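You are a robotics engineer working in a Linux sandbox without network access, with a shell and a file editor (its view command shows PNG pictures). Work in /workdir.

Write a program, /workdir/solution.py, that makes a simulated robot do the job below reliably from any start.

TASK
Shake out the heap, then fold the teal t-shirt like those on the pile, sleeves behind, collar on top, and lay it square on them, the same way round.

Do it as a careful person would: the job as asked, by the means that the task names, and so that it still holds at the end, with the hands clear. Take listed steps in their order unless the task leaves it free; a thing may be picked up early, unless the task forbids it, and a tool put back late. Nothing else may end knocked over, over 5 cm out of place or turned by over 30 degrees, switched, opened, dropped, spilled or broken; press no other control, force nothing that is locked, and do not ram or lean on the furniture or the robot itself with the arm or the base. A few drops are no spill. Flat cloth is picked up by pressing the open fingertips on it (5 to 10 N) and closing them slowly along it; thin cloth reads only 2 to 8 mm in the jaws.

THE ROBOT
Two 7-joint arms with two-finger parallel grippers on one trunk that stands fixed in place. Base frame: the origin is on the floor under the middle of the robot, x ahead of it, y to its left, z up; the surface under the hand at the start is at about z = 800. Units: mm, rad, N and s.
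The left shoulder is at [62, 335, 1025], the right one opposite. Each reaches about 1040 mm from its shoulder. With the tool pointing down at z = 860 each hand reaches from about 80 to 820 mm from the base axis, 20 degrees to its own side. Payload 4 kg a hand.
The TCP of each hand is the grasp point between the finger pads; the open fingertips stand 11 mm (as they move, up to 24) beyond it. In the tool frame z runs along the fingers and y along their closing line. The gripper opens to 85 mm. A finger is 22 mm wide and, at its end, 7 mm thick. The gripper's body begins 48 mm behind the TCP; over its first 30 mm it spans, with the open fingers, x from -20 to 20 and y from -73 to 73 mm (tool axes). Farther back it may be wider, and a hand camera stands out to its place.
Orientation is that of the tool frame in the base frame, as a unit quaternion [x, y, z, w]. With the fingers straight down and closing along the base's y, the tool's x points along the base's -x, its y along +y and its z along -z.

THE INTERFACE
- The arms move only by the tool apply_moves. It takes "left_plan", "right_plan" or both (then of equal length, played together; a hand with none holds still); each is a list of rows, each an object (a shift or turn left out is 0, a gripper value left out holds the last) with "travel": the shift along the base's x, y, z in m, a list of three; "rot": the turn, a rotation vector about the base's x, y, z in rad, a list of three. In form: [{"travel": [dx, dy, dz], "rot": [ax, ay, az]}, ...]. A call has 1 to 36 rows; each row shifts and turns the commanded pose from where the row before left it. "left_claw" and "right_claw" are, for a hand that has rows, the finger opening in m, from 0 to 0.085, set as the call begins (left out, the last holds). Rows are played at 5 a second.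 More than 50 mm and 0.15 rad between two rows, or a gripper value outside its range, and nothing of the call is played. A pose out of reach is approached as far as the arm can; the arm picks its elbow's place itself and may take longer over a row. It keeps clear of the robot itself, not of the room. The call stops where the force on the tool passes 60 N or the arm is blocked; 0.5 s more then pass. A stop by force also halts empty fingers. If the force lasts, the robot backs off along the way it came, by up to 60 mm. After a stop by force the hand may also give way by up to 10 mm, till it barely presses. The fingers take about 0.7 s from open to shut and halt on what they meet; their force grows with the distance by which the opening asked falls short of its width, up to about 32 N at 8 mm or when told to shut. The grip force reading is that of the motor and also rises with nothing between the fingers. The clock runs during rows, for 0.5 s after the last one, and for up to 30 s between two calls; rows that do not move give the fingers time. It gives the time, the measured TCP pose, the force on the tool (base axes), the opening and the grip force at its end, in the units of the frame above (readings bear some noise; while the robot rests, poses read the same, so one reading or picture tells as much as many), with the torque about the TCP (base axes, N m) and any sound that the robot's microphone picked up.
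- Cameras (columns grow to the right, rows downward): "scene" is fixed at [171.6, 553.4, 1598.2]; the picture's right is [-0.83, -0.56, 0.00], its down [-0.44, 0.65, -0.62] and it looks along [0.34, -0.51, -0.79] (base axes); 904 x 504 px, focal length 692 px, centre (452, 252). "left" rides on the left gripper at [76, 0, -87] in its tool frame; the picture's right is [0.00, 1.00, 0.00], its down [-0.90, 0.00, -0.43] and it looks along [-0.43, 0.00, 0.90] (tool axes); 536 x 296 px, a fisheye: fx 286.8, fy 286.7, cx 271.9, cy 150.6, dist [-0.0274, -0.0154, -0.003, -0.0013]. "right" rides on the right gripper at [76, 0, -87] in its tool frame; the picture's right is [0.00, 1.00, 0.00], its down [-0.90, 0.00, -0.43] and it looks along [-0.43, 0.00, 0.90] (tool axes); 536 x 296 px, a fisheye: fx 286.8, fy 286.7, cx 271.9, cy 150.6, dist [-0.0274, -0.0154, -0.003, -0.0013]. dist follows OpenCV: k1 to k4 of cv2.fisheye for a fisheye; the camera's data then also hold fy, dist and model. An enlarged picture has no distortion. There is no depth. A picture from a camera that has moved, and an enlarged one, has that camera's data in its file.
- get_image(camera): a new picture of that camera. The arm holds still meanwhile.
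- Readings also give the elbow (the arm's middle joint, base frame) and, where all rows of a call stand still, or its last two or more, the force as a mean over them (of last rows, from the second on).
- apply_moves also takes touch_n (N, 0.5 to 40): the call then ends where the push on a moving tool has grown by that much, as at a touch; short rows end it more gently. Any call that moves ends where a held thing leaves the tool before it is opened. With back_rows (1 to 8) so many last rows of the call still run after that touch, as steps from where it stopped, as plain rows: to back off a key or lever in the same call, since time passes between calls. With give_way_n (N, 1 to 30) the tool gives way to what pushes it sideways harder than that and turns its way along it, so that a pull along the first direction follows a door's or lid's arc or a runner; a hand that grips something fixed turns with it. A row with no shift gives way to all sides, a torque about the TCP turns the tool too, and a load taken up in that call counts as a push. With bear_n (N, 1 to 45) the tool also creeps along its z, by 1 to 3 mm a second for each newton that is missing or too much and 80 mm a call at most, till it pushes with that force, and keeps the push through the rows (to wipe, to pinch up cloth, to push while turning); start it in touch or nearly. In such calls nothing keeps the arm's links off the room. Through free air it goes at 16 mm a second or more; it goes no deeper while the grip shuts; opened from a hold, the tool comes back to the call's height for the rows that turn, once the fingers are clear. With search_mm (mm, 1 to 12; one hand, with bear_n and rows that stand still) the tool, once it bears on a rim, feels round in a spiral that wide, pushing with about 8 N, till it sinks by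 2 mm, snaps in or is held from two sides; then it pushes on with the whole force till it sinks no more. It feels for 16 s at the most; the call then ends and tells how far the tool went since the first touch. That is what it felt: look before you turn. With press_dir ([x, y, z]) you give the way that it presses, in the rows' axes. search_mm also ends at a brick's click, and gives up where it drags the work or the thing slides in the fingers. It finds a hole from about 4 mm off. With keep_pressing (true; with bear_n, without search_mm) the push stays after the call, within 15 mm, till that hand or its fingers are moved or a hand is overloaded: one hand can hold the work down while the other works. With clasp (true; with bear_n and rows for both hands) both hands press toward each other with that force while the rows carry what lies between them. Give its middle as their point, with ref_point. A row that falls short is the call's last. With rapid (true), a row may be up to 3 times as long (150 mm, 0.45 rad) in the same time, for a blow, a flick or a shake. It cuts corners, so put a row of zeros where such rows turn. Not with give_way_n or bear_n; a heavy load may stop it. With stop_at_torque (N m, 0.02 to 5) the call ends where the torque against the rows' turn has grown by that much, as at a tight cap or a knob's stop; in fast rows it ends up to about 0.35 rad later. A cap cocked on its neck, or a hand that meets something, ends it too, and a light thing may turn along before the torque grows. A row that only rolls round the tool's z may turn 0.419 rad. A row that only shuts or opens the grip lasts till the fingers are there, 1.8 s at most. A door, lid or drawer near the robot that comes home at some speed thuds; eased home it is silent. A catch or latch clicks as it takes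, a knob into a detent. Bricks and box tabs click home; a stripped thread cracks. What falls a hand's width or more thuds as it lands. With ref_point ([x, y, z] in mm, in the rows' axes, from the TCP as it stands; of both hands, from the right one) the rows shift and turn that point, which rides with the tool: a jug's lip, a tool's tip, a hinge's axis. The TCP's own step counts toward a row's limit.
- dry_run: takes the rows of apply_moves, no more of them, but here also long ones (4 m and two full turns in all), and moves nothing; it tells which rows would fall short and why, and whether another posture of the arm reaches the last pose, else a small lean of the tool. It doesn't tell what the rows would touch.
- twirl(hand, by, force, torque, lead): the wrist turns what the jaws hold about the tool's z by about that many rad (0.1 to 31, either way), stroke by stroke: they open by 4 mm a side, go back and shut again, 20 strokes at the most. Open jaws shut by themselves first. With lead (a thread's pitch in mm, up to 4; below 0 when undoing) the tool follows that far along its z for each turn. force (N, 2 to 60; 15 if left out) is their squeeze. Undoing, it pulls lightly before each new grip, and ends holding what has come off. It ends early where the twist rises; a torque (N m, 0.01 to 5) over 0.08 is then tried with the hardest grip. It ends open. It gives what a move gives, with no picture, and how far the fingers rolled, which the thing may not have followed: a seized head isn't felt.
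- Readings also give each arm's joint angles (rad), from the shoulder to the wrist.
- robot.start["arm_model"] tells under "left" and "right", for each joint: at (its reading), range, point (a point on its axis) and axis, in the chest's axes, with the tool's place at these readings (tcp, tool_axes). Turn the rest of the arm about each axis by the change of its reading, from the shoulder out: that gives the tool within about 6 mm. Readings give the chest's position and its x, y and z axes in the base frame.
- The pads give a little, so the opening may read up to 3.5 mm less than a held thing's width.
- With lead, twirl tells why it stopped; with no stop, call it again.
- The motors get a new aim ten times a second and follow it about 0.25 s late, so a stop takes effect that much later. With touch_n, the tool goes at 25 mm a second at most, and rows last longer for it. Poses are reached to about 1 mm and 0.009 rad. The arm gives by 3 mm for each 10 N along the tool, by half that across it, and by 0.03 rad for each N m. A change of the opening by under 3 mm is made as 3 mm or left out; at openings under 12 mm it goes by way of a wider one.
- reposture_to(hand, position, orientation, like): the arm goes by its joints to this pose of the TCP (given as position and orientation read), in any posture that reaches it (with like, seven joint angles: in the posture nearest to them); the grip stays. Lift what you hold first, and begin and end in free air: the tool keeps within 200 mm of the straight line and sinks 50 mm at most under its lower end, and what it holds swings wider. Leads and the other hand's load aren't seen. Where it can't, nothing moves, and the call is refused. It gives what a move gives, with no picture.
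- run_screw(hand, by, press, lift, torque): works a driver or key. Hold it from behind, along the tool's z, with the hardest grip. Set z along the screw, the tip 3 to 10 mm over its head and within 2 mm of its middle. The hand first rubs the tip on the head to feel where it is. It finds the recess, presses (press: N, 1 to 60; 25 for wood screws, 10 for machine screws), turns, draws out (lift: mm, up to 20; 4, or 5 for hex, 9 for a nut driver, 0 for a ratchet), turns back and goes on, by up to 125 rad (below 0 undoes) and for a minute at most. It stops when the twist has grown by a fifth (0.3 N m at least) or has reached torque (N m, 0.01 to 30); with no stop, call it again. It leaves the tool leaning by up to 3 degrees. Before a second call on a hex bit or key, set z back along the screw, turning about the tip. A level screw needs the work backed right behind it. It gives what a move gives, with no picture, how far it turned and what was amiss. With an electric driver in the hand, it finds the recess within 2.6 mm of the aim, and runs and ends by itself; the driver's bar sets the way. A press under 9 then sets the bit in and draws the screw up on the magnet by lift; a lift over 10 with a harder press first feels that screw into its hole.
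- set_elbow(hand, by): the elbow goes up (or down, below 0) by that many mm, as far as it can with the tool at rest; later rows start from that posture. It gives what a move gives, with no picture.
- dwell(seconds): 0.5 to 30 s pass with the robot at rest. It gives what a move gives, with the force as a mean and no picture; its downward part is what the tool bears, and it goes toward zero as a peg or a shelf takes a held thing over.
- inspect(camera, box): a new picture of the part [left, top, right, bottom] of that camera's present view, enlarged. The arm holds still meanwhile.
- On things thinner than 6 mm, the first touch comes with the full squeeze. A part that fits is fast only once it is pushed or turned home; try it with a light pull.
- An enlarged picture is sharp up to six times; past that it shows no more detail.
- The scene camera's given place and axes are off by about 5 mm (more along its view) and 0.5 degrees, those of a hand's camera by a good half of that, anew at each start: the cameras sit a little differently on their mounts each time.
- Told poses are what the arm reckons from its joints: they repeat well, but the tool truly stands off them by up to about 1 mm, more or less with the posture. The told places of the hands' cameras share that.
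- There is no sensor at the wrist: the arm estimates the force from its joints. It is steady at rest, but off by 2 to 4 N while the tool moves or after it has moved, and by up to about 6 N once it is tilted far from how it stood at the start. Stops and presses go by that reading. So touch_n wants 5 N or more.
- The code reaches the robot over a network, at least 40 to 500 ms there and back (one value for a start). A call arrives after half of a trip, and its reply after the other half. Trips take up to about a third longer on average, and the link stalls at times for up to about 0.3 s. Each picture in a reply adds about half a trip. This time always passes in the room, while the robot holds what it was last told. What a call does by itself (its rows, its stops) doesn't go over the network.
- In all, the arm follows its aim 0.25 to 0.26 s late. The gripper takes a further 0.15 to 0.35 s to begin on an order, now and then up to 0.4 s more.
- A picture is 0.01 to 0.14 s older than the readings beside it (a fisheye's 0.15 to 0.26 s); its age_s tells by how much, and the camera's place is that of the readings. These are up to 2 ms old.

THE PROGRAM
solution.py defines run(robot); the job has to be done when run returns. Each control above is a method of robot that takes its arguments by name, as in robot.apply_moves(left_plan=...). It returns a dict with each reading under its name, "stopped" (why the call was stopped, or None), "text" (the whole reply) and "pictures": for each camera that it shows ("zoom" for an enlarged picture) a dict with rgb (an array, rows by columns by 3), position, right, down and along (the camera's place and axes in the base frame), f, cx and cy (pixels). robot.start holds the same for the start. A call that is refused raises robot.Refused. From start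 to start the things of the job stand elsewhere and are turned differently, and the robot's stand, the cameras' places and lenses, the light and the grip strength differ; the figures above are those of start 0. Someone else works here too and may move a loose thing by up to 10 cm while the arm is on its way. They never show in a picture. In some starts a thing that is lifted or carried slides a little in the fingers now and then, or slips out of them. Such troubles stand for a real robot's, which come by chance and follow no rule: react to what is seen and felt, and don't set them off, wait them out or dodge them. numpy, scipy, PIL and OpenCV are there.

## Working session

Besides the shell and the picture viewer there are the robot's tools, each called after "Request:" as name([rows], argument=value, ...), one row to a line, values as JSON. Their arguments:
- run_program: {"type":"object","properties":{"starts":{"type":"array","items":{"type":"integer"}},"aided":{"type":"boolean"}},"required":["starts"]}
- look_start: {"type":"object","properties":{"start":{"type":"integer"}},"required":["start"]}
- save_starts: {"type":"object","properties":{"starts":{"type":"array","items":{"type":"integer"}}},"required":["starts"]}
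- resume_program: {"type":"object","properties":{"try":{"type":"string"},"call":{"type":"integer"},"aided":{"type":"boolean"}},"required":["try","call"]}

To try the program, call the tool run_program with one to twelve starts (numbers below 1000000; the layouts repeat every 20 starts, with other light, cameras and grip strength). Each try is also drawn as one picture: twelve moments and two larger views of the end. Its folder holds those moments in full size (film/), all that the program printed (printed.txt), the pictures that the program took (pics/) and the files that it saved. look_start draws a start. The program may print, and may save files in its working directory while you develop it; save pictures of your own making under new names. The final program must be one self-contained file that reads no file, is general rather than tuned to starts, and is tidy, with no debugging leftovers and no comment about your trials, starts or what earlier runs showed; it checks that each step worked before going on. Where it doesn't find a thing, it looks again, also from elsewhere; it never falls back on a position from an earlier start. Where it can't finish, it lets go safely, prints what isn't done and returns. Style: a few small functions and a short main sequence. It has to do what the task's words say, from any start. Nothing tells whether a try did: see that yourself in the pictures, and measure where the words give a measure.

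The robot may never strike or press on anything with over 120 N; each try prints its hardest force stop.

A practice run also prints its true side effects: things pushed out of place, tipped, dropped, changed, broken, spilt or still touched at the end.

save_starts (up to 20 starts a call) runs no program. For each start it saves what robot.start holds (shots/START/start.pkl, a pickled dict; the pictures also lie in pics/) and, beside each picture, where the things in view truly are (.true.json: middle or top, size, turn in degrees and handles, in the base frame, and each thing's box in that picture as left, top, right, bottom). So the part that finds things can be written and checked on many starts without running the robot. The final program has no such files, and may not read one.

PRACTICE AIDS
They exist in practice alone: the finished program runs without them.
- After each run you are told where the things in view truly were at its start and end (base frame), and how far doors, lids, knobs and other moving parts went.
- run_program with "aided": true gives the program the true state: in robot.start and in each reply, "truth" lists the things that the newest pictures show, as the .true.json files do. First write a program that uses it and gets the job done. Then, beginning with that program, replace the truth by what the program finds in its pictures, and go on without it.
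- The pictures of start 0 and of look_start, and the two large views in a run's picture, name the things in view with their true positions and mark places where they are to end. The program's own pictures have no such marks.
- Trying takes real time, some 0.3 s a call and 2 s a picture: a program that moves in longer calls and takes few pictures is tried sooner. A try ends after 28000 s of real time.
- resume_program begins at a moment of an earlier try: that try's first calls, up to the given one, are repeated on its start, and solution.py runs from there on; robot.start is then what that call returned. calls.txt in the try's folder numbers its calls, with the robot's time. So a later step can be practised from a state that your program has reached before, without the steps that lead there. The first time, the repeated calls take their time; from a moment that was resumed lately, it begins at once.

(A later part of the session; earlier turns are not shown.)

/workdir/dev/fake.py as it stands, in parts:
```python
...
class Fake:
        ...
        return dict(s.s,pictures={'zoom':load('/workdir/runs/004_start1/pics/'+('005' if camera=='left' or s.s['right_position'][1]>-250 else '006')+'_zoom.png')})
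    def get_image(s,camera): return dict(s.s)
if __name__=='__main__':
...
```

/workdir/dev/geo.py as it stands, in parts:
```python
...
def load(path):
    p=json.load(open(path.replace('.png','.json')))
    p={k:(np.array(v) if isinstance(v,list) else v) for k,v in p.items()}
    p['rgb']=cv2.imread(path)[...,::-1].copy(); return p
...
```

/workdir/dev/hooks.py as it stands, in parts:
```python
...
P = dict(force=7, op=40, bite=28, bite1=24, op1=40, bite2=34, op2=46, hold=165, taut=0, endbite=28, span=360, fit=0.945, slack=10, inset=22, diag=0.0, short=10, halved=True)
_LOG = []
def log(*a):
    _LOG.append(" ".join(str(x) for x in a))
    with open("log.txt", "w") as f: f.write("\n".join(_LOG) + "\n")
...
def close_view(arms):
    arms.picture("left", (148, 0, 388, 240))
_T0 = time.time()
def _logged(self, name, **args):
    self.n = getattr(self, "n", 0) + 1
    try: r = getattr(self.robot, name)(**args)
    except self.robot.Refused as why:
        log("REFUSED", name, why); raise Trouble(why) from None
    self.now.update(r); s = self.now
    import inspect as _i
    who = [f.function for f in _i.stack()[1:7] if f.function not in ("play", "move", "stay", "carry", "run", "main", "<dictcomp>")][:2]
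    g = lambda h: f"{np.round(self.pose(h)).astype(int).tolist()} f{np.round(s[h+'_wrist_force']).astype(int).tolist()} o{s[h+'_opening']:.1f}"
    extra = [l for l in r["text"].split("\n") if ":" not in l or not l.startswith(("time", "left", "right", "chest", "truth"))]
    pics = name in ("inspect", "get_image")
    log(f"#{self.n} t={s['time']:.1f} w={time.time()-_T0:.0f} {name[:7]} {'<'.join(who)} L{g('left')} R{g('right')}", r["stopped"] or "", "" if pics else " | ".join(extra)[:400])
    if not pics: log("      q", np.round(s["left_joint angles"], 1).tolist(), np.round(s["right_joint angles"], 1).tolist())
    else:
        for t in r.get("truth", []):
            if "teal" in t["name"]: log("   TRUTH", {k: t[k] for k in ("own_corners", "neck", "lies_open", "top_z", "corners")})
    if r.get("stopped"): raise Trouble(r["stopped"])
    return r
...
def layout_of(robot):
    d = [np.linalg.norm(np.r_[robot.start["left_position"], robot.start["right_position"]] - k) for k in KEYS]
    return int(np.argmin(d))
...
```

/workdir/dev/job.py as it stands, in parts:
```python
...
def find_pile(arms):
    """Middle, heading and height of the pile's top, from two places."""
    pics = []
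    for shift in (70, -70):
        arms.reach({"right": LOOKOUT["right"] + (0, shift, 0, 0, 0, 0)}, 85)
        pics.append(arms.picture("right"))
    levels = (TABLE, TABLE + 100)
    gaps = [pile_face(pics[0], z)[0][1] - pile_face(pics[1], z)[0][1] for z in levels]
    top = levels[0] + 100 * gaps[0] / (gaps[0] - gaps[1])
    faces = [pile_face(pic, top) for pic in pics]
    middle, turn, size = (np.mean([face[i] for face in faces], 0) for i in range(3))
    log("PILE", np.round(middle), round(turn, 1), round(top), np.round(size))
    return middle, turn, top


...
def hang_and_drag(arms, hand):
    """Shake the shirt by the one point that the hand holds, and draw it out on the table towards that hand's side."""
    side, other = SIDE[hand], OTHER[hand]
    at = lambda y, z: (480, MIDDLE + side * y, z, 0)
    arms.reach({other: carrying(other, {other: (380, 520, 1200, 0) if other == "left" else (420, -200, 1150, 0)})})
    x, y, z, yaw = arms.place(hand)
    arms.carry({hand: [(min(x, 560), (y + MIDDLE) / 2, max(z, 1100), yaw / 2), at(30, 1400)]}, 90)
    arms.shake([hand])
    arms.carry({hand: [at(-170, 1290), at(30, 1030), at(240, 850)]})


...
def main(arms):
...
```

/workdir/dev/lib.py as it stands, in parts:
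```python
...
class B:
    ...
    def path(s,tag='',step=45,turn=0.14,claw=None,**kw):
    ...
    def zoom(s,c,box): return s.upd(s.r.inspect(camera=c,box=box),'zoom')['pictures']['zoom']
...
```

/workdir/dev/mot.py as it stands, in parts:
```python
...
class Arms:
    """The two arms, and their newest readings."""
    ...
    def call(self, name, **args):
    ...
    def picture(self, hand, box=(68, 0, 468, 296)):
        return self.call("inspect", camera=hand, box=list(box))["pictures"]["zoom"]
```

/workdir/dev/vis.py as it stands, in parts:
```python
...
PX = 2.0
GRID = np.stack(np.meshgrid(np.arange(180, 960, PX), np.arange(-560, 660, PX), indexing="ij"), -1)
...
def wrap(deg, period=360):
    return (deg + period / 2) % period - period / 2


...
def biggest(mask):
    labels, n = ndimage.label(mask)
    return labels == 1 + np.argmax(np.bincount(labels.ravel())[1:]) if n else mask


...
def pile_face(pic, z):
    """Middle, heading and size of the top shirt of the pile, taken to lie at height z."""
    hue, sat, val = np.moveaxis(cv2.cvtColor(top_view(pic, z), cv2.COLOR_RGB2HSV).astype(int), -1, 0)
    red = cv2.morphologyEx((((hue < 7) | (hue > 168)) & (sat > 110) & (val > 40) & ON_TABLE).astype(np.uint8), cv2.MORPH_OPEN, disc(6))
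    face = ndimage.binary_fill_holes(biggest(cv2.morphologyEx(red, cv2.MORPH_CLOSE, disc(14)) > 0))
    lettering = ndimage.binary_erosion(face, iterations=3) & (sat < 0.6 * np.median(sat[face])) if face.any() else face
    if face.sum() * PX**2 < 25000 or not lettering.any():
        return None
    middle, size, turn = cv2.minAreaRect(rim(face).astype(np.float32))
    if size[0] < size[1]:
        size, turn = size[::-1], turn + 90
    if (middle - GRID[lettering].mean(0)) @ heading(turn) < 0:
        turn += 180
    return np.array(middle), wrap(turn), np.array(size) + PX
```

```bash
cd /workdir && python3 - <<'E'
s=open('dev/vis.py').read()
s=s.replace("""    lettering = ndimage.binary_erosion(face, iterations=3) & (sat < 0.6 * np.median(sat[face])) if face.any() else face
    if face.sum() * PX**2 < 25000 or not lettering.any():
        return None
""","""    if face.sum() * PX**2 < 25000:
        return None
    inner = ndimage.binary_erosion(face, iterations=3)
    lettering, sun = inner & (sat < 0.6 * np.median(sat[face])), biggest(inner & (hue > 15) & (hue < 40) & (sat > 120))
    if not (lettering.any() and sun.any()):
        return None
""").replace("""    return np.array(middle), wrap(turn), np.array(size) + PX""","""    return np.array(middle), wrap(turn), np.array(size) + PX, GRID[sun].mean(0)""")
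open('dev/vis.py','w').write(s)
s=open('dev/job.py').read()
s=s.replace("pile_face(pics[0], z)[0][1] - pile_face(pics[1], z)[0][1]","pile_face(pics[0], z)[3][1] - pile_face(pics[1], z)[3][1]")
open('dev/job.py','w').write(s)
E
cat > dev/t3.py <<'E'
import sys,glob,json; sys.path.insert(0,'dev')
from geo import load,save
from vis import *
for d in sorted(glob.glob(f'runs/{sys.argv[1]}_start*')):
    ps=[load(f) for f in sorted(glob.glob(d+'/pics/*zoom.png'))]
    pics=[p for p in ps if p['position'][1]<0 and abs(p['position'][1]+250)>40 and p['position'][2]>1290][:2]
    if len(pics)<2: continue
    g=[pile_face(pics[0],z)[3][1]-pile_face(pics[1],z)[3][1] for z in (800,900)]; top=800+100*g[0]/(g[0]-g[1])
    print(d,round(top,1),[(np.round(f[0]),round(f[1],1),np.round(f[2])) for f in (pile_face(p,top) for p in pics)])
E
python3 dev/t3.py 006
cat > dev/e6.py <<'E'

def run(robot):
    k=layout_of(robot)
    P.update(halved=k%3!=2, diag=[0.0,1.0][(k//3)%2], **[dict(op=40,bite=28,op1=40,bite1=24,op2=46,bite2=34),dict(op=30,bite=20,op1=30,bite1=20,op2=40,bite2=26)][(k//6)%2])
    log(k,P)
    try: main(Arms(robot))
    except Exception: log(traceback.format_exc())
E
cat dev/vis.py dev/mot.py dev/job.py dev/hooks.py dev/e6.py > solution.py; python3 dev/fake.py 0;  grep -v '^      q' /tmp/log.txt | cut -c1-170 | head -40
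```

```text
runs/006_start1 839.8 [(array([ 452., -160.]), 6.3, array([218., 181.])), (array([ 453., -164.]), 7.3, array([218., 186.]))]
runs/006_start11 846.9 [(array([ 451., -316.]), 10.9, array([219., 178.])), (array([ 455., -315.]), 8.5, array([218., 182.]))]
0 {'force': 7, 'op': 40, 'bite': 28, 'bite1': 24, 'op1': 40, 'bite2': 34, 'op2': 46, 'hold': 165, 'taut': 0, 'endbite': 28, 'span': 360, 'fit': 0.945, 'slack': 10, 'inset
#1 t=0.0 w=0 repostu get_ready<<module> L[456, 431, 1090, 0, 0, 180] f[0, 0, 0] o85.2 R[420, -250, 1180, 25, 0, 0] f[0, 0, 0] o85.2  
#2 t=0.0 w=0 repostu get_ready<<module> L[390, 230, 1310, 25, 0, 0] f[0, 0, 0] o85.2 R[420, -250, 1180, 25, 0, 0] f[0, 0, 0] o85.2  
#3 t=0.9 w=0 apply_m reach<look L[390, 230, 1310, 25, 0, 0] f[0, 0, 0] o85.0 R[420, -250, 1180, 25, 0, 0] f[0, 0, 0] o85.0  
#4 t=0.9 w=0 inspect picture<look L[390, 230, 1310, 25, 0, 0] f[0, 0, 0] o85.0 R[420, -250, 1180, 25, 0, 0] f[0, 0, 0] o85.0  
#5 t=2.8 w=0 apply_m reach<shake_out L[390, 230, 1310, 25, 0, 0] f[0, 0, 0] o85.0 R[483, 139, 972, 0, 0, 0] f[0, 0, 0] o60.0  
#6 t=4.1 w=0 apply_m shake_out<lay_flat L[390, 230, 1310, 25, 0, 0] f[0, 0, 0] o85.0 R[483, 139, 842, 0, 0, 0] f[0, 0, 0] o60.0  
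#7 t=5.0 w=0 apply_m shake_out<lay_flat L[390, 230, 1310, 25, 0, 0] f[0, 0, 0] o85.0 R[483, 139, 842, 0, 0, 0] f[0, 0, 0] o2.5  
#8 t=6.3 w=0 apply_m reach<hang_and_drag L[380, 520, 1200, 2, 1, 0] f[0, 0, 0] o85.0 R[483, 139, 842, 0, 0, 0] f[0, 0, 0] o2.5  
#9 t=8.6 w=0 apply_m hang_and_drag<shake_out L[380, 520, 1200, 2, 1, 0] f[0, 0, 0] o85.0 R[480, 200, 1400, 34, 44, 0] f[0, 0, 0] o2.5  
#10 t=10.9 w=0 apply_m shake<hang_and_drag L[380, 520, 1200, 2, 1, 0] f[0, 0, 0] o85.0 R[480, 200, 1400, 34, 44, 0] f[0, 0, 0] o2.5  
#11 t=16.0 w=0 apply_m hang_and_drag<shake_out L[380, 520, 1200, 2, 1, 0] f[0, 0, 0] o85.0 R[480, -10, 850, 0, 0, 0] f[0, 0, 0] o2.5  
#12 t=17.3 w=0 apply_m reach<shake_out L[390, 380, 1250, 25, 0, 0] f[0, 0, 0] o85.0 R[480, -10, 850, 0, 0, 0] f[0, 0, 0] o2.5  
#13 t=17.3 w=0 inspect picture<shake_out L[390, 380, 1250, 25, 0, 0] f[0, 0, 0] o85.0 R[480, -10, 850, 0, 0, 0] f[0, 0, 0] o2.5  
#14 t=19.0 w=0 apply_m reach<pinch L[435, 242, 890, 0, 0, 5] f[0, 0, 0] o40.0 R[480, -10, 850, 0, 0, 0] f[0, 0, 0] o2.5  
#15 t=20.3 w=0 apply_m pinch<shake_out L[435, 242, 807, 0, 0, 5] f[0, 0, 0] o40.0 R[480, -10, 850, 0, 0, 0] f[0, 0, 0] o2.5  
#16 t=22.2 w=0 apply_m pinch<shake_out L[435, 242, 807, 0, 0, 5] f[0, 0, 0] o40.0 R[480, -10, 850, 0, 0, 0] f[0, 0, 0] o2.5  
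#17 t=23.1 w=0 apply_m pinch<shake_out L[435, 242, 807, 0, 0, 5] f[0, 0, 0] o2.5 R[480, -10, 850, 0, 0, 0] f[0, 0, 0] o2.5  
SPAN 1 260 2.5
#18 t=24.0 w=0 apply_m let_go<shake_out L[435, 242, 807, 0, 0, 5] f[0, 0, 0] o2.5 R[480, -10, 850, 0, 0, 0] f[0, 0, 0] o36.0  
#19 t=25.1 w=0 apply_m let_go<shake_out L[435, 242, 807, 0, 0, 5] f[0, 0, 0] o2.5 R[480, -10, 920, 0, 0, 0] f[0, 0, 0] o36.0  
#20 t=26.4 w=0 apply_m reach<hang_and_drag L[435, 242, 807, 0, 0, 5] f[0, 0, 0] o2.5 R[420, -200, 1150, 0, 0, 0] f[0, 0, 0] o36.0  
#21 t=28.7 w=0 apply_m hang_and_drag<shake_out L[480, 260, 1400, 33, -6, 0] f[0, 0, 0] o2.5 R[420, -200, 1150, 0, 0, 0] f[0, 0, 0] o36.0  
#22 t=31.0 w=0 apply_m shake<hang_and_drag L[480, 260, 1400, 33, -6, 0] f[0, 0, 0] o2.5 R[420, -200, 1150, 0, 0, 0] f[0, 0, 0] o36.0  
#23 t=35.9 w=0 apply_m hang_and_drag<shake_out L[480, 470, 850, 0, 0, 0] f[0, 0, 0] o2.5 R[420, -200, 1150, 0, 0, 0] f[0, 0, 0] o36.0  
#24 t=37.4 w=0 apply_m reach<shake_out L[480, 470, 850, 0, 0, 0] f[0, 0, 0] o2.5 R[390, 80, 1250, 25, 0, 0] f[0, 0, 0] o85.0  
#25 t=37.4 w=0 inspect picture<shake_out L[480, 470, 850, 0, 0, 0] f[0, 0, 0] o2.5 R[390, 80, 1250, 25, 0, 0] f[0, 0, 0] o85.0  
#26 t=39.1 w=0 apply_m reach<pinch L[480, 470, 850, 0, 0, 0] f[0, 0, 0] o2.5 R[550, 47, 890, 0, 0, 28] f[0, 0, 0] o40.0  
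#27 t=40.4 w=0 apply_m pinch<shake_out L[480, 470, 850, 0, 0, 0] f[0, 0, 0] o2.5 R[550, 47, 807, 0, 0, 28] f[0, 0, 0] o40.0  
#28 t=42.3 w=0 apply_m pinch<shake_out L[480, 470, 850, 0, 0, 0] f[0, 0, 0] o2.5 R[550, 47, 807, 0, 0, 28] f[0, 0, 0] o40.0  
#29 t=43.2 w=0 apply_m pinch<shake_out L[480, 470, 850, 0, 0, 0] f[0, 0, 0] o2.5 R[550, 47, 807, 0, 0, 28] f[0, 0, 0] o2.5  
SPAN 2 431 2.5
#30 t=45.3 w=0 apply_m carry_pair<shake_out L[400, 445, 1270, 13, 4, -9] f[0, 0, 0] o2.5 R[400, 15, 1270, 11, 12, 18] f[0, 0, 0] o2.5  
#31 t=47.6 w=0 apply_m shake<shake_out L[400, 445, 1270, 13, 4, -9] f[0, 0, 0] o2.5 R[400, 15, 1270, 11, 12, 18] f[0, 0, 0] o2.5  
#32 t=51.5 w=0 apply_m carry_pair<shake_out L[670, 445, 820, 0, 0, -9] f[0, 0, 0] o2.5 R[670, 15, 820, 3, 2, 18] f[0, 0, 0] o2.5  
#33 t=52.4 w=0 apply_m let_go<shake_out L[670, 445, 820, 0, 0, -9] f[0, 0, 0] o36.0 R[670, 15, 820, 3, 2, 18] f[0, 0, 0] o36.0  
#34 t=53.5 w=0 apply_m let_go<shake_out L[670, 445, 890, 0, 0, -9] f[0, 0, 0] o36.0 R[670, 15, 890, 5, 3, 18] f[0, 0, 0] o36.0  
#35 t=55.6 w=0 apply_m reach<look L[390, 230, 1310, 25, 0, 0] f[0, 0, 0] o85.0 R[420, -250, 1180, 25, 0, 0] f[0, 0, 0] o85.0  
#36 t=55.6 w=0 inspect picture<look L[390, 230, 1310, 25, 0, 0] f[0, 0, 0] o85.0 R[420, -250, 1180, 25, 0, 0] f[0, 0, 0] o85.0  
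#37 t=57.5 w=0 apply_m reach<shake_out L[390, 230, 1310, 25, 0, 0] f[0, 0, 0] o85.0 R[483, 139, 972, 0, 0, 0] f[0, 0, 0] o60.0  
```

```bash
cd /workdir && python3 - <<'E'
s=open('dev/mot.py').read()
s=s.replace("""        return self.call("inspect",""","""        self.call("dwell", seconds=0.5)
        return self.call("inspect",""")
open('dev/mot.py','w').write(s)
s=open('dev/job.py').read()
s=s.replace("(380, 520, 1200, 0)","(380, 570, 1200, 0)")
open('dev/job.py','w').write(s)
s=open('dev/fake.py').read()
s=s.replace("    def get_image","    def dwell(s,seconds): return dict(s.s)\n    def get_image")
open('dev/fake.py','w').write(s)
s=open('dev/hooks.py').read()
s=s.replace('arms.picture("left", (148, 0, 388, 240))','arms.call("inspect", camera="left", box=[148, 0, 388, 240])').replace('    if not pics: log("      q"','    if name == "dwell": _LOG.pop()\n    elif not pics: log("      q"')
open('dev/hooks.py','w').write(s)
E
cat dev/vis.py dev/mot.py dev/job.py dev/hooks.py dev/e6.py > solution.py; python3 dev/fake.py 0; grep -v '^#\|^      q' /tmp/log.txt | tail -3
```

```text
SPAN 1 260 2.5
SPAN 2 431 2.5
TROUBLE the shirt will not lie flat
```

Request:
run_program(starts=[0,1,2,3,4,5,6,7,8,9,10,11], aided=true)

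```text
start 0: the program ran to its end; ended at 357 s after 160 calls; force stops 0; side effects: none; picture: runs/007_start0/film.png
truly, at the start (base frame, mm): teal t-shirt middle [490.0, 159.0, 832.0], its own corners (two of the hem, then the upper outer ends) [[411.0, 155.0, 801.0], [483.0, 163.0, 801.0], [539.0, 61.0, 801.0], [435.0, 236.0, 801.0]], the middle of its top edge [574.0, 137.0, 805.0], 21% lying open; folded red t-shirt middle [442.0, -258.0, 837.0], turned -91.0 degrees; folded blue t-shirt middle [443.0, -264.0, 816.0], turned -92.0 degrees; shirt board middle [442.0, -261.0, 803.0], turned -92.0 degrees
truly, at the end (base frame, mm): teal t-shirt middle [599.0, 246.0, 811.0], its own corners (two of the hem, then the upper outer ends) [[496.0, 74.0, 802.0], [671.0, 5.0, 818.0], [507.0, 302.0, 840.0], [553.0, 361.0, 801.0]], the middle of its top edge [680.0, 444.0, 807.0], 52% lying open; folded red t-shirt middle [442.0, -258.0, 837.0], turned -91.0 degrees

start 1: the program ran to its end; ended at 248 s after 109 calls; force stops 0; side effects: none; picture: runs/007_start1/film.png
truly, at the start (base frame, mm): teal t-shirt middle [484.0, 141.0, 832.0], its own corners (two of the hem, then the upper outer ends) [[563.0, 146.0, 801.0], [491.0, 137.0, 801.0], [435.0, 239.0, 801.0], [539.0, 64.0, 801.0]], the middle of its top edge [400.0, 163.0, 805.0], 20% lying open; folded red t-shirt middle [455.0, -168.0, 837.0], turned -83.0 degrees; folded blue t-shirt middle [459.0, -168.0, 816.0], turned -84.0 degrees; shirt board middle [455.0, -171.0, 803.0], turned -83.0 degrees
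truly, at the end (base frame, mm): teal t-shirt middle [421.0, -106.0, 849.0], its own corners (two of the hem, then the upper outer ends) [[548.0, -68.0, 861.0], [528.0, -231.0, 849.0], [378.0, -55.0, 818.0], [419.0, -78.0, 819.0]], the middle of its top edge [456.0, -39.0, 803.0], 33% lying open; folded red t-shirt middle [455.0, -168.0, 837.0], turned -83.0 degrees; folded blue t-shirt middle [459.0, -168.0, 816.0], turned -84.0 degrees; shirt board middle [455.0, -171.0, 803.0], turned -83.0 degrees

start 2: the program ran to its end; ended at 783 s after 356 calls; force stops 0; side effects: none; picture: runs/007_start2/film.png
truly, at the start (base frame, mm): teal t-shirt middle [490.0, 159.0, 832.0], its own corners (two of the hem, then the upper outer ends) [[411.0, 155.0, 801.0], [483.0, 163.0, 801.0], [539.0, 61.0, 801.0], [435.0, 236.0, 801.0]], the middle of its top edge [574.0, 137.0, 805.0], 21% lying open; folded red t-shirt middle [468.0, -242.0, 837.0], turned -93.0 degrees; folded blue t-shirt middle [469.0, -249.0, 816.0], turned -94.0 degrees; shirt board middle [468.0, -245.0, 803.0], turned -94.0 degrees
truly, at the end (base frame, mm): teal t-shirt middle [583.0, 214.0, 807.0], its own corners (two of the hem, then the upper outer ends) [[424.0, 37.0, 802.0], [404.0, 342.0, 814.0], [667.0, 452.0, 812.0], [624.0, -9.0, 820.0]], the middle of its top edge [538.0, 234.0, 809.0], 66% lying open; folded red t-shirt middle [468.0, -242.0, 837.0], turned -93.0 degrees

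start 3: the program ran to its end; ended at 231 s after 109 calls; force stops 0; side effects: none; picture: runs/007_start3/film.png
truly, at the start (base frame, mm): teal t-shirt middle [484.0, 141.0, 832.0], its own corners (two of the hem, then the upper outer ends) [[563.0, 145.0, 801.0], [491.0, 137.0, 801.0], [435.0, 239.0, 801.0], [539.0, 64.0, 801.0]], the middle of its top edge [400.0, 163.0, 805.0], 20% lying open; folded red t-shirt middle [458.0, -216.0, 837.0], turned -93.0 degrees; folded blue t-shirt middle [459.0, -223.0, 816.0], turned -94.0 degrees; shirt board middle [458.0, -218.0, 803.0], turned -93.0 degrees
truly, at the end (base frame, mm): teal t-shirt middle [448.0, -168.0, 851.0], its own corners (two of the hem, then the upper outer ends) [[573.0, -106.0, 833.0], [509.0, -275.0, 888.0], [407.0, -102.0, 840.0], [425.0, -116.0, 808.0]], the middle of its top edge [465.0, -102.0, 802.0], 33% lying open; folded red t-shirt middle [458.0, -216.0, 837.0], turned -92.0 degrees; folded blue t-shirt middle [459.0, -223.0, 816.0], turned -94.0 degrees; shirt board middle [458.0, -218.0, 803.0], turned -93.0 degrees

start 4: the program ran to its end; ended at 370 s after 173 calls; force stops 0; side effects: none; picture: runs/007_start4/film.png
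truly, at the start (base frame, mm): teal t-shirt middle [490.0, 159.0, 832.0], its own corners (two of the hem, then the upper outer ends) [[411.0, 155.0, 801.0], [483.0, 163.0, 801.0], [539.0, 61.0, 801.0], [435.0, 236.0, 801.0]], the middle of its top edge [574.0, 137.0, 805.0], 21% lying open; folded red t-shirt middle [461.0, -307.0, 837.0], turned -96.0 degrees; folded blue t-shirt middle [462.0, -317.0, 816.0], turned -97.0 degrees; shirt board middle [461.0, -310.0, 803.0], turned -97.0 degrees
truly, at the end (base frame, mm): teal t-shirt middle [570.0, 223.0, 806.0], its own corners (two of the hem, then the upper outer ends) [[384.0, 48.0, 802.0], [370.0, 374.0, 804.0], [660.0, 460.0, 823.0], [649.0, -7.0, 821.0]], the middle of its top edge [553.0, 233.0, 809.0], 72% lying open; folded red t-shirt middle [461.0, -307.0, 837.0], turned -96.0 degrees

start 5: the program ran to its end; ended at 202 s after 101 calls; force stops 0; side effects: none; picture: runs/007_start5/film.png
truly, at the start (base frame, mm): teal t-shirt middle [484.0, 141.0, 832.0], its own corners (two of the hem, then the upper outer ends) [[563.0, 146.0, 801.0], [491.0, 137.0, 801.0], [435.0, 239.0, 801.0], [539.0, 64.0, 801.0]], the middle of its top edge [400.0, 163.0, 805.0], 20% lying open; folded red t-shirt middle [450.0, -218.0, 837.0], turned -92.0 degrees; folded blue t-shirt middle [451.0, -225.0, 816.0], turned -93.0 degrees; shirt board middle [450.0, -221.0, 803.0], turned -93.0 degrees
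truly, at the end (base frame, mm): teal t-shirt middle [473.0, -217.0, 856.0], its own corners (two of the hem, then the upper outer ends) [[555.0, -186.0, 849.0], [562.0, -273.0, 845.0], [469.0, -225.0, 853.0], [421.0, -87.0, 808.0]], the middle of its top edge [574.0, -231.0, 848.0], 31% lying open; folded red t-shirt middle [450.0, -218.0, 837.0], turned -92.0 degrees; folded blue t-shirt middle [451.0, -225.0, 816.0], turned -93.0 degrees; shirt board middle [450.0, -221.0, 803.0], turned -93.0 degrees

start 6: the program ran to its end; ended at 214 s after 88 calls; force stops 0; side effects: none; picture: runs/007_start6/film.png
truly, at the start (base frame, mm): teal t-shirt middle [490.0, 159.0, 832.0], its own corners (two of the hem, then the upper outer ends) [[411.0, 155.0, 801.0], [483.0, 163.0, 801.0], [539.0, 61.0, 801.0], [435.0, 236.0, 801.0]], the middle of its top edge [574.0, 137.0, 805.0], 21% lying open; folded red t-shirt middle [465.0, -302.0, 837.0], turned -92.0 degrees; folded blue t-shirt middle [466.0, -309.0, 816.0], turned -93.0 degrees; shirt board middle [465.0, -305.0, 803.0], turned -93.0 degrees
truly, at the end (base frame, mm): teal t-shirt middle [602.0, 202.0, 809.0], its own corners (two of the hem, then the upper outer ends) [[456.0, 194.0, 802.0], [660.0, -23.0, 810.0], [501.0, 48.0, 801.0], [682.0, 456.0, 817.0]], the middle of its top edge [511.0, 298.0, 802.0], 50% lying open; folded red t-shirt middle [465.0, -302.0, 837.0], turned -92.0 degrees

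start 7: the program ran to its end; ended at 221 s after 88 calls; force stops 0; side effects: none; picture: runs/007_start7/film.png
truly, at the start (base frame, mm): teal t-shirt middle [490.0, 159.0, 832.0], its own corners (two of the hem, then the upper outer ends) [[411.0, 155.0, 801.0], [483.0, 163.0, 801.0], [539.0, 61.0, 801.0], [435.0, 236.0, 801.0]], the middle of its top edge [574.0, 137.0, 805.0], 21% lying open; folded red t-shirt middle [456.0, -209.0, 837.0], turned -90.0 degrees; folded blue t-shirt middle [458.0, -215.0, 816.0], turned -92.0 degrees; shirt board middle [456.0, -212.0, 803.0], turned -91.0 degrees
truly, at the end (base frame, mm): teal t-shirt middle [599.0, 206.0, 811.0], its own corners (two of the hem, then the upper outer ends) [[453.0, 203.0, 819.0], [641.0, 12.0, 802.0], [517.0, 69.0, 801.0], [675.0, 454.0, 821.0]], the middle of its top edge [519.0, 297.0, 801.0], 48% lying open; folded red t-shirt middle [456.0, -209.0, 837.0], turned -90.0 degrees

start 8: the program ran to its end; ended at 218 s after 88 calls; force stops 0; side effects: none; picture: runs/007_start8/film.png
truly, at the start (base frame, mm): teal t-shirt middle [490.0, 159.0, 832.0], its own corners (two of the hem, then the upper outer ends) [[411.0, 155.0, 801.0], [483.0, 163.0, 801.0], [539.0, 61.0, 801.0], [435.0, 236.0, 801.0]], the middle of its top edge [574.0, 137.0, 805.0], 21% lying open; folded red t-shirt middle [471.0, -251.0, 837.0], turned -90.0 degrees; folded blue t-shirt middle [473.0, -257.0, 816.0], turned -92.0 degrees; shirt board middle [472.0, -254.0, 803.0], turned -91.0 degrees
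truly, at the end (base frame, mm): teal t-shirt middle [566.0, 222.0, 807.0], its own corners (two of the hem, then the upper outer ends) [[356.0, 362.0, 803.0], [368.0, 52.0, 811.0], [678.0, 13.0, 807.0], [683.0, 455.0, 812.0]], the middle of its top edge [609.0, 233.0, 803.0], 75% lying open; book middle [780.0, 300.0, 1543.0], turned -90.0 degrees; folded red t-shirt middle [471.0, -251.0, 837.0], turned -90.0 degrees; book middle [780.0, 344.0, 1543.0], turned -90.0 degrees

start 9: the program ran to its end; ended at 131 s after 52 calls; force stops 0; side effects: none; picture: runs/007_start9/film.png
truly, at the start (base frame, mm): teal t-shirt middle [490.0, 159.0, 832.0], its own corners (two of the hem, then the upper outer ends) [[411.0, 155.0, 801.0], [483.0, 163.0, 801.0], [539.0, 61.0, 801.0], [435.0, 236.0, 801.0]], the middle of its top edge [574.0, 137.0, 805.0], 21% lying open; folded red t-shirt middle [475.0, -166.0, 837.0], turned -86.0 degrees; folded blue t-shirt middle [479.0, -169.0, 816.0], turned -88.0 degrees; shirt board middle [475.0, -169.0, 803.0], turned -87.0 degrees
truly, at the end (base frame, mm): teal t-shirt middle [594.0, 259.0, 814.0], its own corners (two of the hem, then the upper outer ends) [[504.0, 118.0, 806.0], [616.0, 32.0, 802.0], [470.0, 235.0, 801.0], [579.0, 434.0, 802.0]], the middle of its top edge [640.0, 369.0, 802.0], 56% lying open; folded red t-shirt middle [475.0, -166.0, 837.0], turned -86.0 degrees

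start 10: the program ran to its end; ended at 636 s after 248 calls; force stops 0; side effects: none; picture: runs/007_start10/film.png
truly, at the start (base frame, mm): teal t-shirt middle [490.0, 159.0, 832.0], its own corners (two of the hem, then the upper outer ends) [[411.0, 155.0, 801.0], [483.0, 163.0, 801.0], [539.0, 61.0, 801.0], [435.0, 236.0, 801.0]], the middle of its top edge [574.0, 137.0, 805.0], 21% lying open; folded red t-shirt middle [450.0, -262.0, 837.0], turned -88.0 degrees; folded blue t-shirt middle [454.0, -265.0, 816.0], turned -89.0 degrees; shirt board middle [450.0, -264.0, 803.0], turned -88.0 degrees
truly, at the end (base frame, mm): teal t-shirt middle [601.0, 225.0, 811.0], its own corners (two of the hem, then the upper outer ends) [[564.0, 373.0, 804.0], [603.0, 463.0, 802.0], [433.0, 255.0, 801.0], [671.0, 26.0, 802.0]], the middle of its top edge [548.0, 51.0, 802.0], 55% lying open; folded red t-shirt middle [450.0, -262.0, 837.0], turned -88.0 degrees

start 11: the program ran to its end; ended at 201 s after 101 calls; force stops 0; side effects: none; picture: runs/007_start11/film.png
truly, at the start (base frame, mm): teal t-shirt middle [484.0, 141.0, 832.0], its own corners (two of the hem, then the upper outer ends) [[563.0, 146.0, 801.0], [491.0, 137.0, 801.0], [435.0, 239.0, 801.0], [539.0, 64.0, 801.0]], the middle of its top edge [400.0, 163.0, 805.0], 20% lying open; folded red t-shirt middle [455.0, -318.0, 837.0], turned -81.0 degrees; folded blue t-shirt middle [459.0, -316.0, 816.0], turned -82.0 degrees; shirt board middle [456.0, -320.0, 803.0], turned -82.0 degrees
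truly, at the end (base frame, mm): teal t-shirt middle [481.0, -331.0, 857.0], its own corners (two of the hem, then the upper outer ends) [[525.0, -264.0, 849.0], [595.0, -398.0, 811.0], [451.0, -300.0, 855.0], [398.0, -210.0, 801.0]], the middle of its top edge [573.0, -299.0, 865.0], 30% lying open; folded red t-shirt middle [455.0, -318.0, 837.0], turned -81.0 degrees; folded blue t-shirt middle [459.0, -316.0, 816.0], turned -82.0 degrees; shirt board middle [456.0, -320.0, 803.0], turned -82.0 degrees
```

```bash
cd /workdir; for k in 0 1 2 3 4 5 6 7 8 9 10 11; do echo "== $k $(grep -v '^#\|^      q\|TRUTH' runs/007_start$k/log.txt | tail -n +2 | grep -v '^  ' | sed 's/np.float64//g; s/the commanded pose.*//; s/  */ /g' | cut -c1-110 | head -24| tr '\n' ';' | cut -c1-1100)"; done
```

```text
== 0 SPAN 1 219 2.5;SPAN 2 395 4.3;FIT 78104 False 0.556 [551. 305. 128.] 0.877 [634. 141. 226. 2. 66.];SPAN 1 412 1.9;SPAN 2 402 3.1;FIT 72688 False 0.518 [551. 301. 128.] 0.889 [661. 334. 101. 4. 27.];SPAN 1 407 2.8;SPAN 2 424 3.7;SPAN 1 421 2.5;SPAN 2 425 2.8;FIT 77696 False 0.548 [520. 290. 132.] 0.902 [687. 103. 275. 0. 13.];TROUBLE the right hand cannot reach [686. 443.];FIT 77628 False 0.546 [521. 291. 132.] 0.901 [708. 102. 264. -0. -7.];TROUBLE the right hand cannot reach [686. 443.];FIT 77640 False 0.546 [521. 290. 132.] 0.899 [687. 104. 274. -0. 13.];TROUBLE the right hand cannot reach [686. 443.];
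== 1 SPAN 1 180 3.1;SPAN 2 430 3.1;FIT 96748 False 0.64 [503. 153. 232.] 0.93 [527. 289. 148. 4. 142.];FIT 141028 False 0.971 [521. 80. 267.] 0.971 [522. 80. 267. 159. 239.];FOLD 1 (94, 94) {'right': (262.4754965638236), 'left': (108.15029444925375)};EDGE [91.93424065 97.41341043] [215.22457673 140.78036716];FOLD -1 (94, 94) {'right': (245.15595887039268), 'left': (63.642878356498215)};EDGE [82.99759288 82.70105684] [ 97.49518841 104.51510165];HEM {'left': (399.88815284979614), 'right': (387.3442987222808)};PILE [ 453. -163.] 7.3 840 [217. 184.];
== 2 SPAN 1 218 3.7;SPAN 2 413 2.4;FIT 73832 False 0.525 [521. 167. 228.] 0.862 [607. 320. 127. 0. 80.];SPAN 1 421 3.7;SPAN 2 418 2.7;FIT 78772 False 0.56 [557. 316. 135.] 0.898 [627. 341. 121. -5. 78.];SPAN 1 412 4.1;SPAN 2 415 2.4;FIT 79320 False 0.563 [558. 316. 136.] 0.897 [634. 342. 118. -4. 74.];SPAN 1 421 4.1;SPAN 2 421 2.7;FIT 77952 False 0.554 [553. 313. 138.] 0.902 [633. 338. 124. -3. 73.];SPAN 1 421 4.1;SPAN 2 403 2.7;FIT 74696 False 0.531 [549. 307. 138.] 0.884 [609. 324. 132. -1. 88.];SPAN 1 417 2.7;SPAN 2 464 2.7;FIT 84208 False 0.591 [516. 165. 224.] 0.949 [572. 311. 135. -0. 107.];FIT 120284 False 0.847 [544. 86. 274.] 0.884 [530. 91. 271. 96. 292.];FIT 111520 False 0.786 [512. 78. 268.] 0.889 [518. 66. 270. -98. 23.];SPAN 1 440 3.1;SPAN 2 443 2.4;TROUBLE the shirt will not lie flat;FIT 104024 True 0.719 [519. 155. 221.] 0.921 [523. 155. 221. 2. 165.];
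== 3 SPAN 1 207 2.4;SPAN 2 442 2.8;FIT 96144 False 0.636 [504. 156. 232.] 0.925 [530. 287. 147. 3. 141.];FIT 139996 False 0.963 [522. 82. 267.] 0.97 [519. 85. 266. -9. 212.];FOLD 1 (94, 94) {'right': (225.57651996749496), 'left': (109.49208952183983)};EDGE [101.24020724 97.8554215 ] [220.38055114 141.55837118];FOLD -1 (94, 94) {'right': (261.61167968309496), 'left': (70.47678118899967)};EDGE [93.48562947 83.64421062] [100.65866294 105.73584155];HEM {'left': (396.50952749955303), 'right': (404.870047598967)};PILE [ 460. -213.] -1.8 836 [219. 182.];
== 4 SPAN 1 207 3.4;SPAN 2 439 2.3;FIT 76924 False 0.54 [521. 164. 227.] 0.921 [622. 325. 131. 1. 69.];SPAN 1 468 1.9;SPAN 2 446 2.3;FIT 72928 False 0.516 [527. 133. 220.] 0.871 [591. 251. 150. 3. 98.];SPAN 1 429 3.0;SPAN 2 441 2.3;FIT 100128 False 0.706 [666. 235. -1.] 0.951 [643. 238. 179. -0. 31.];SPAN 1 459 2.7;SPAN 2 444 2.3;FIT 103404 False 0.726 [674. 223. 2.] 0.952 [651. 222. 182. 2. 22.];TROUBLE the right hand cannot reach [675. 456.];FIT 103492 False 0.726 [666. 221. 2.] 0.951 [652. 226. 179. 2. 21.];TROUBLE the right hand cannot reach [675. 456.];FIT 103324 False 0.725 [670. 222. 2.] 0.953 [649. 222. 181. 1. 23.];TROUBLE the right hand cannot reach [675. 456.];
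== 5 SPAN 1 196 3.3;SPAN 2 439 3.0;FIT 101700 False 0.675 [563. 142. 273.] 0.942 [522. 295. 146. -0. 158.];FIT 138264 False 0.956 [527. 83. 268.] 0.962 [534. 83. 269. 9. 207.];FOLD 1 (94, 94) {'right': (211.94801615336615), 'left': (109.13240870291156)};EDGE [94.65474536 99.98313392] [213.56510675 143.78238963];FOLD -1 (94, 94) {'right': (246.8622933286337), 'left': (70.0262672809913)};EDGE [75.631975 78.09042492] [ 97.5927869 109.38111164];PILE [ 443. -218.] -1.2 844 [217. 181.];
== 6 SPAN 1 219 3.1;SPAN 2 429 3.1;FIT 73824 False 0.523 [519. 171. 226.] 0.872 [615. 336. 131. 1. 72.];SPAN 1 428 2.7;SPAN 2 436 3.1;FIT 73248 False 0.521 [533. 142. 220.] 0.858 [596. 247. 154. 2. 99.];TROUBLE the right hand cannot reach [689. 452.];FIT 73276 False 0.52 [535. 141. 220.] 0.857 [592. 247. 155. 4. 103.];TROUBLE the right hand cannot reach [689. 452.];FIT 73188 False 0.519 [531. 143. 220.] 0.854 [587. 247. 153. 2. 104.];TROUBLE the right hand cannot reach [689. 452.];
== 7 SPAN 1 208 3.1;SPAN 2 412 2.3;FIT 75144 False 0.536 [521. 192. 223.] 0.886 [618. 318. 131. 3. 74.];SPAN 1 431 2.3;SPAN 2 440 3.1;FIT 70684 False 0.503 [553. 134. 225.] 0.845 [616. 108. 232. 2. 80.];TROUBLE the right hand cannot reach [683. 452.];FIT 70796 False 0.504 [539. 145. 220.] 0.846 [600. 265. 150. 3. 95.];TROUBLE the right hand cannot reach [683. 452.];FIT 70756 False 0.504 [553. 134. 225.] 0.844 [601. 265. 150. 3. 94.];TROUBLE the right hand cannot reach [683. 452.];
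== 8 SPAN 1 205 4.8;SPAN 2 415 3.6;FIT 76864 False 0.543 [536. 164. 227.] 0.897 [624. 323. 131. 3. 67.];SPAN 1 459 2.8;SPAN 2 432 2.4;FIT 106756 False 0.746 [680. 221. 4.] 0.914 [667. 220. 183. 3. 11.];TROUBLE the right hand cannot reach [678. 455.];FIT 106732 False 0.745 [680. 221. 4.] 0.897 [652. 222. 183. 4. 21.];TROUBLE the right hand cannot reach [680. 453.];FIT 106820 False 0.742 [676. 218. 4.] 0.908 [662. 216. 185. 4. 13.];TROUBLE the right hand cannot reach [680. 453.];
== 9 SPAN 1 211 2.4;SPAN 2 414 2.4;FIT 80688 False 0.574 [537. 157. 232.] 0.905 [623. 303. 128. 1. 71.];TROUBLE the right hand cannot reach [671. 441.];FIT 80612 False 0.573 [537. 157. 232.] 0.904 [621. 300. 127. 1. 74.];TROUBLE the right hand cannot reach [676. 439.];FIT 80568 False 0.574 [537. 158. 232.] 0.904 [623. 304. 127. 0. 73.];TROUBLE the right hand cannot reach [673. 441.];
== 10 SPAN 1 227 3.6;SPAN 2 396 3.1;FIT 70168 False 0.499 [553. 149. 231.] 0.819 [633. 305. 130. 3. 63.];SPAN 1 470 3.1;SPAN 2 409 2.9;FIT 72964 False 0.519 [540. 132. 223.] 0.883 [610. 244. 152. 2. 87.];TROUBLE the right hand cannot reach [678. 441.];FIT 72940 False 0.519 [540. 134. 223.] 0.881 [597. 235. 156. 3. 98.];SPAN 1 429 2.9;SPAN 2 440 3.1;FIT 77000 False 0.548 [515. 153. 218.] 0.908 [580. 260. 148. 1. 107.];FIT 116860 True 0.822 [555. 67. 277.] 0.882 [557. 95. 279. 100. 273.];FIT 112560 False 0.785 [564. 88. 275.] 0.877 [553. 75. 272. -92. 19.];SPAN 1 454 2.9;SPAN 2 457 3.1;FIT 83412 False 0.588 [527. 175. 220.] 0.925 [566. 171. 223. -2. 117.];FIT 118304 True 0.83 [511. 65. 259.] 0.855 [379. 221. 176. 153. 16.];SPAN 1 422 3.6;SPAN 2 388 3.1;FIT 81308 True 0.579 [573. 131. 238.] 0.869 [614. 120. 245. 2. 87.];TROUBLE the right hand cannot reach [599. 455.];FIT 81392 True 0.579 [545. 136. 232.] 0.876 [612. 122.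 245. 1. 87.];TROUBLE the right hand cannot reach [599. 455.];
== 11 SPAN 1 180 4.3;SPAN 2 418 3.2;FIT 92084 False 0.627 [511. 155. 232.] 0.922 [541. 290. 148. 3. 138.];FIT 137496 False 0.946 [536. 83. 269.] 0.95 [537. 84. 270. 160. 238.];FOLD 1 (94, 94) {'right': (275.5058735275913), 'left': (111.06031792484202)};EDGE [ 87.55240514 102.82718671] [221.73085351 146.24494377];FOLD -1 (94, 94) {'right': (269.72091818324157), 'left': (74.94033538136995)};EDGE [69.55546723 86.82990856] [98.23150734 95.99522525];PILE [ 451. -317.] 9.6 838 [224. 183.];
```

```bash
cd /workdir && python3 dev/tops.py 007 1,3,5,11 170 1 11
```

```text
(no output)
```

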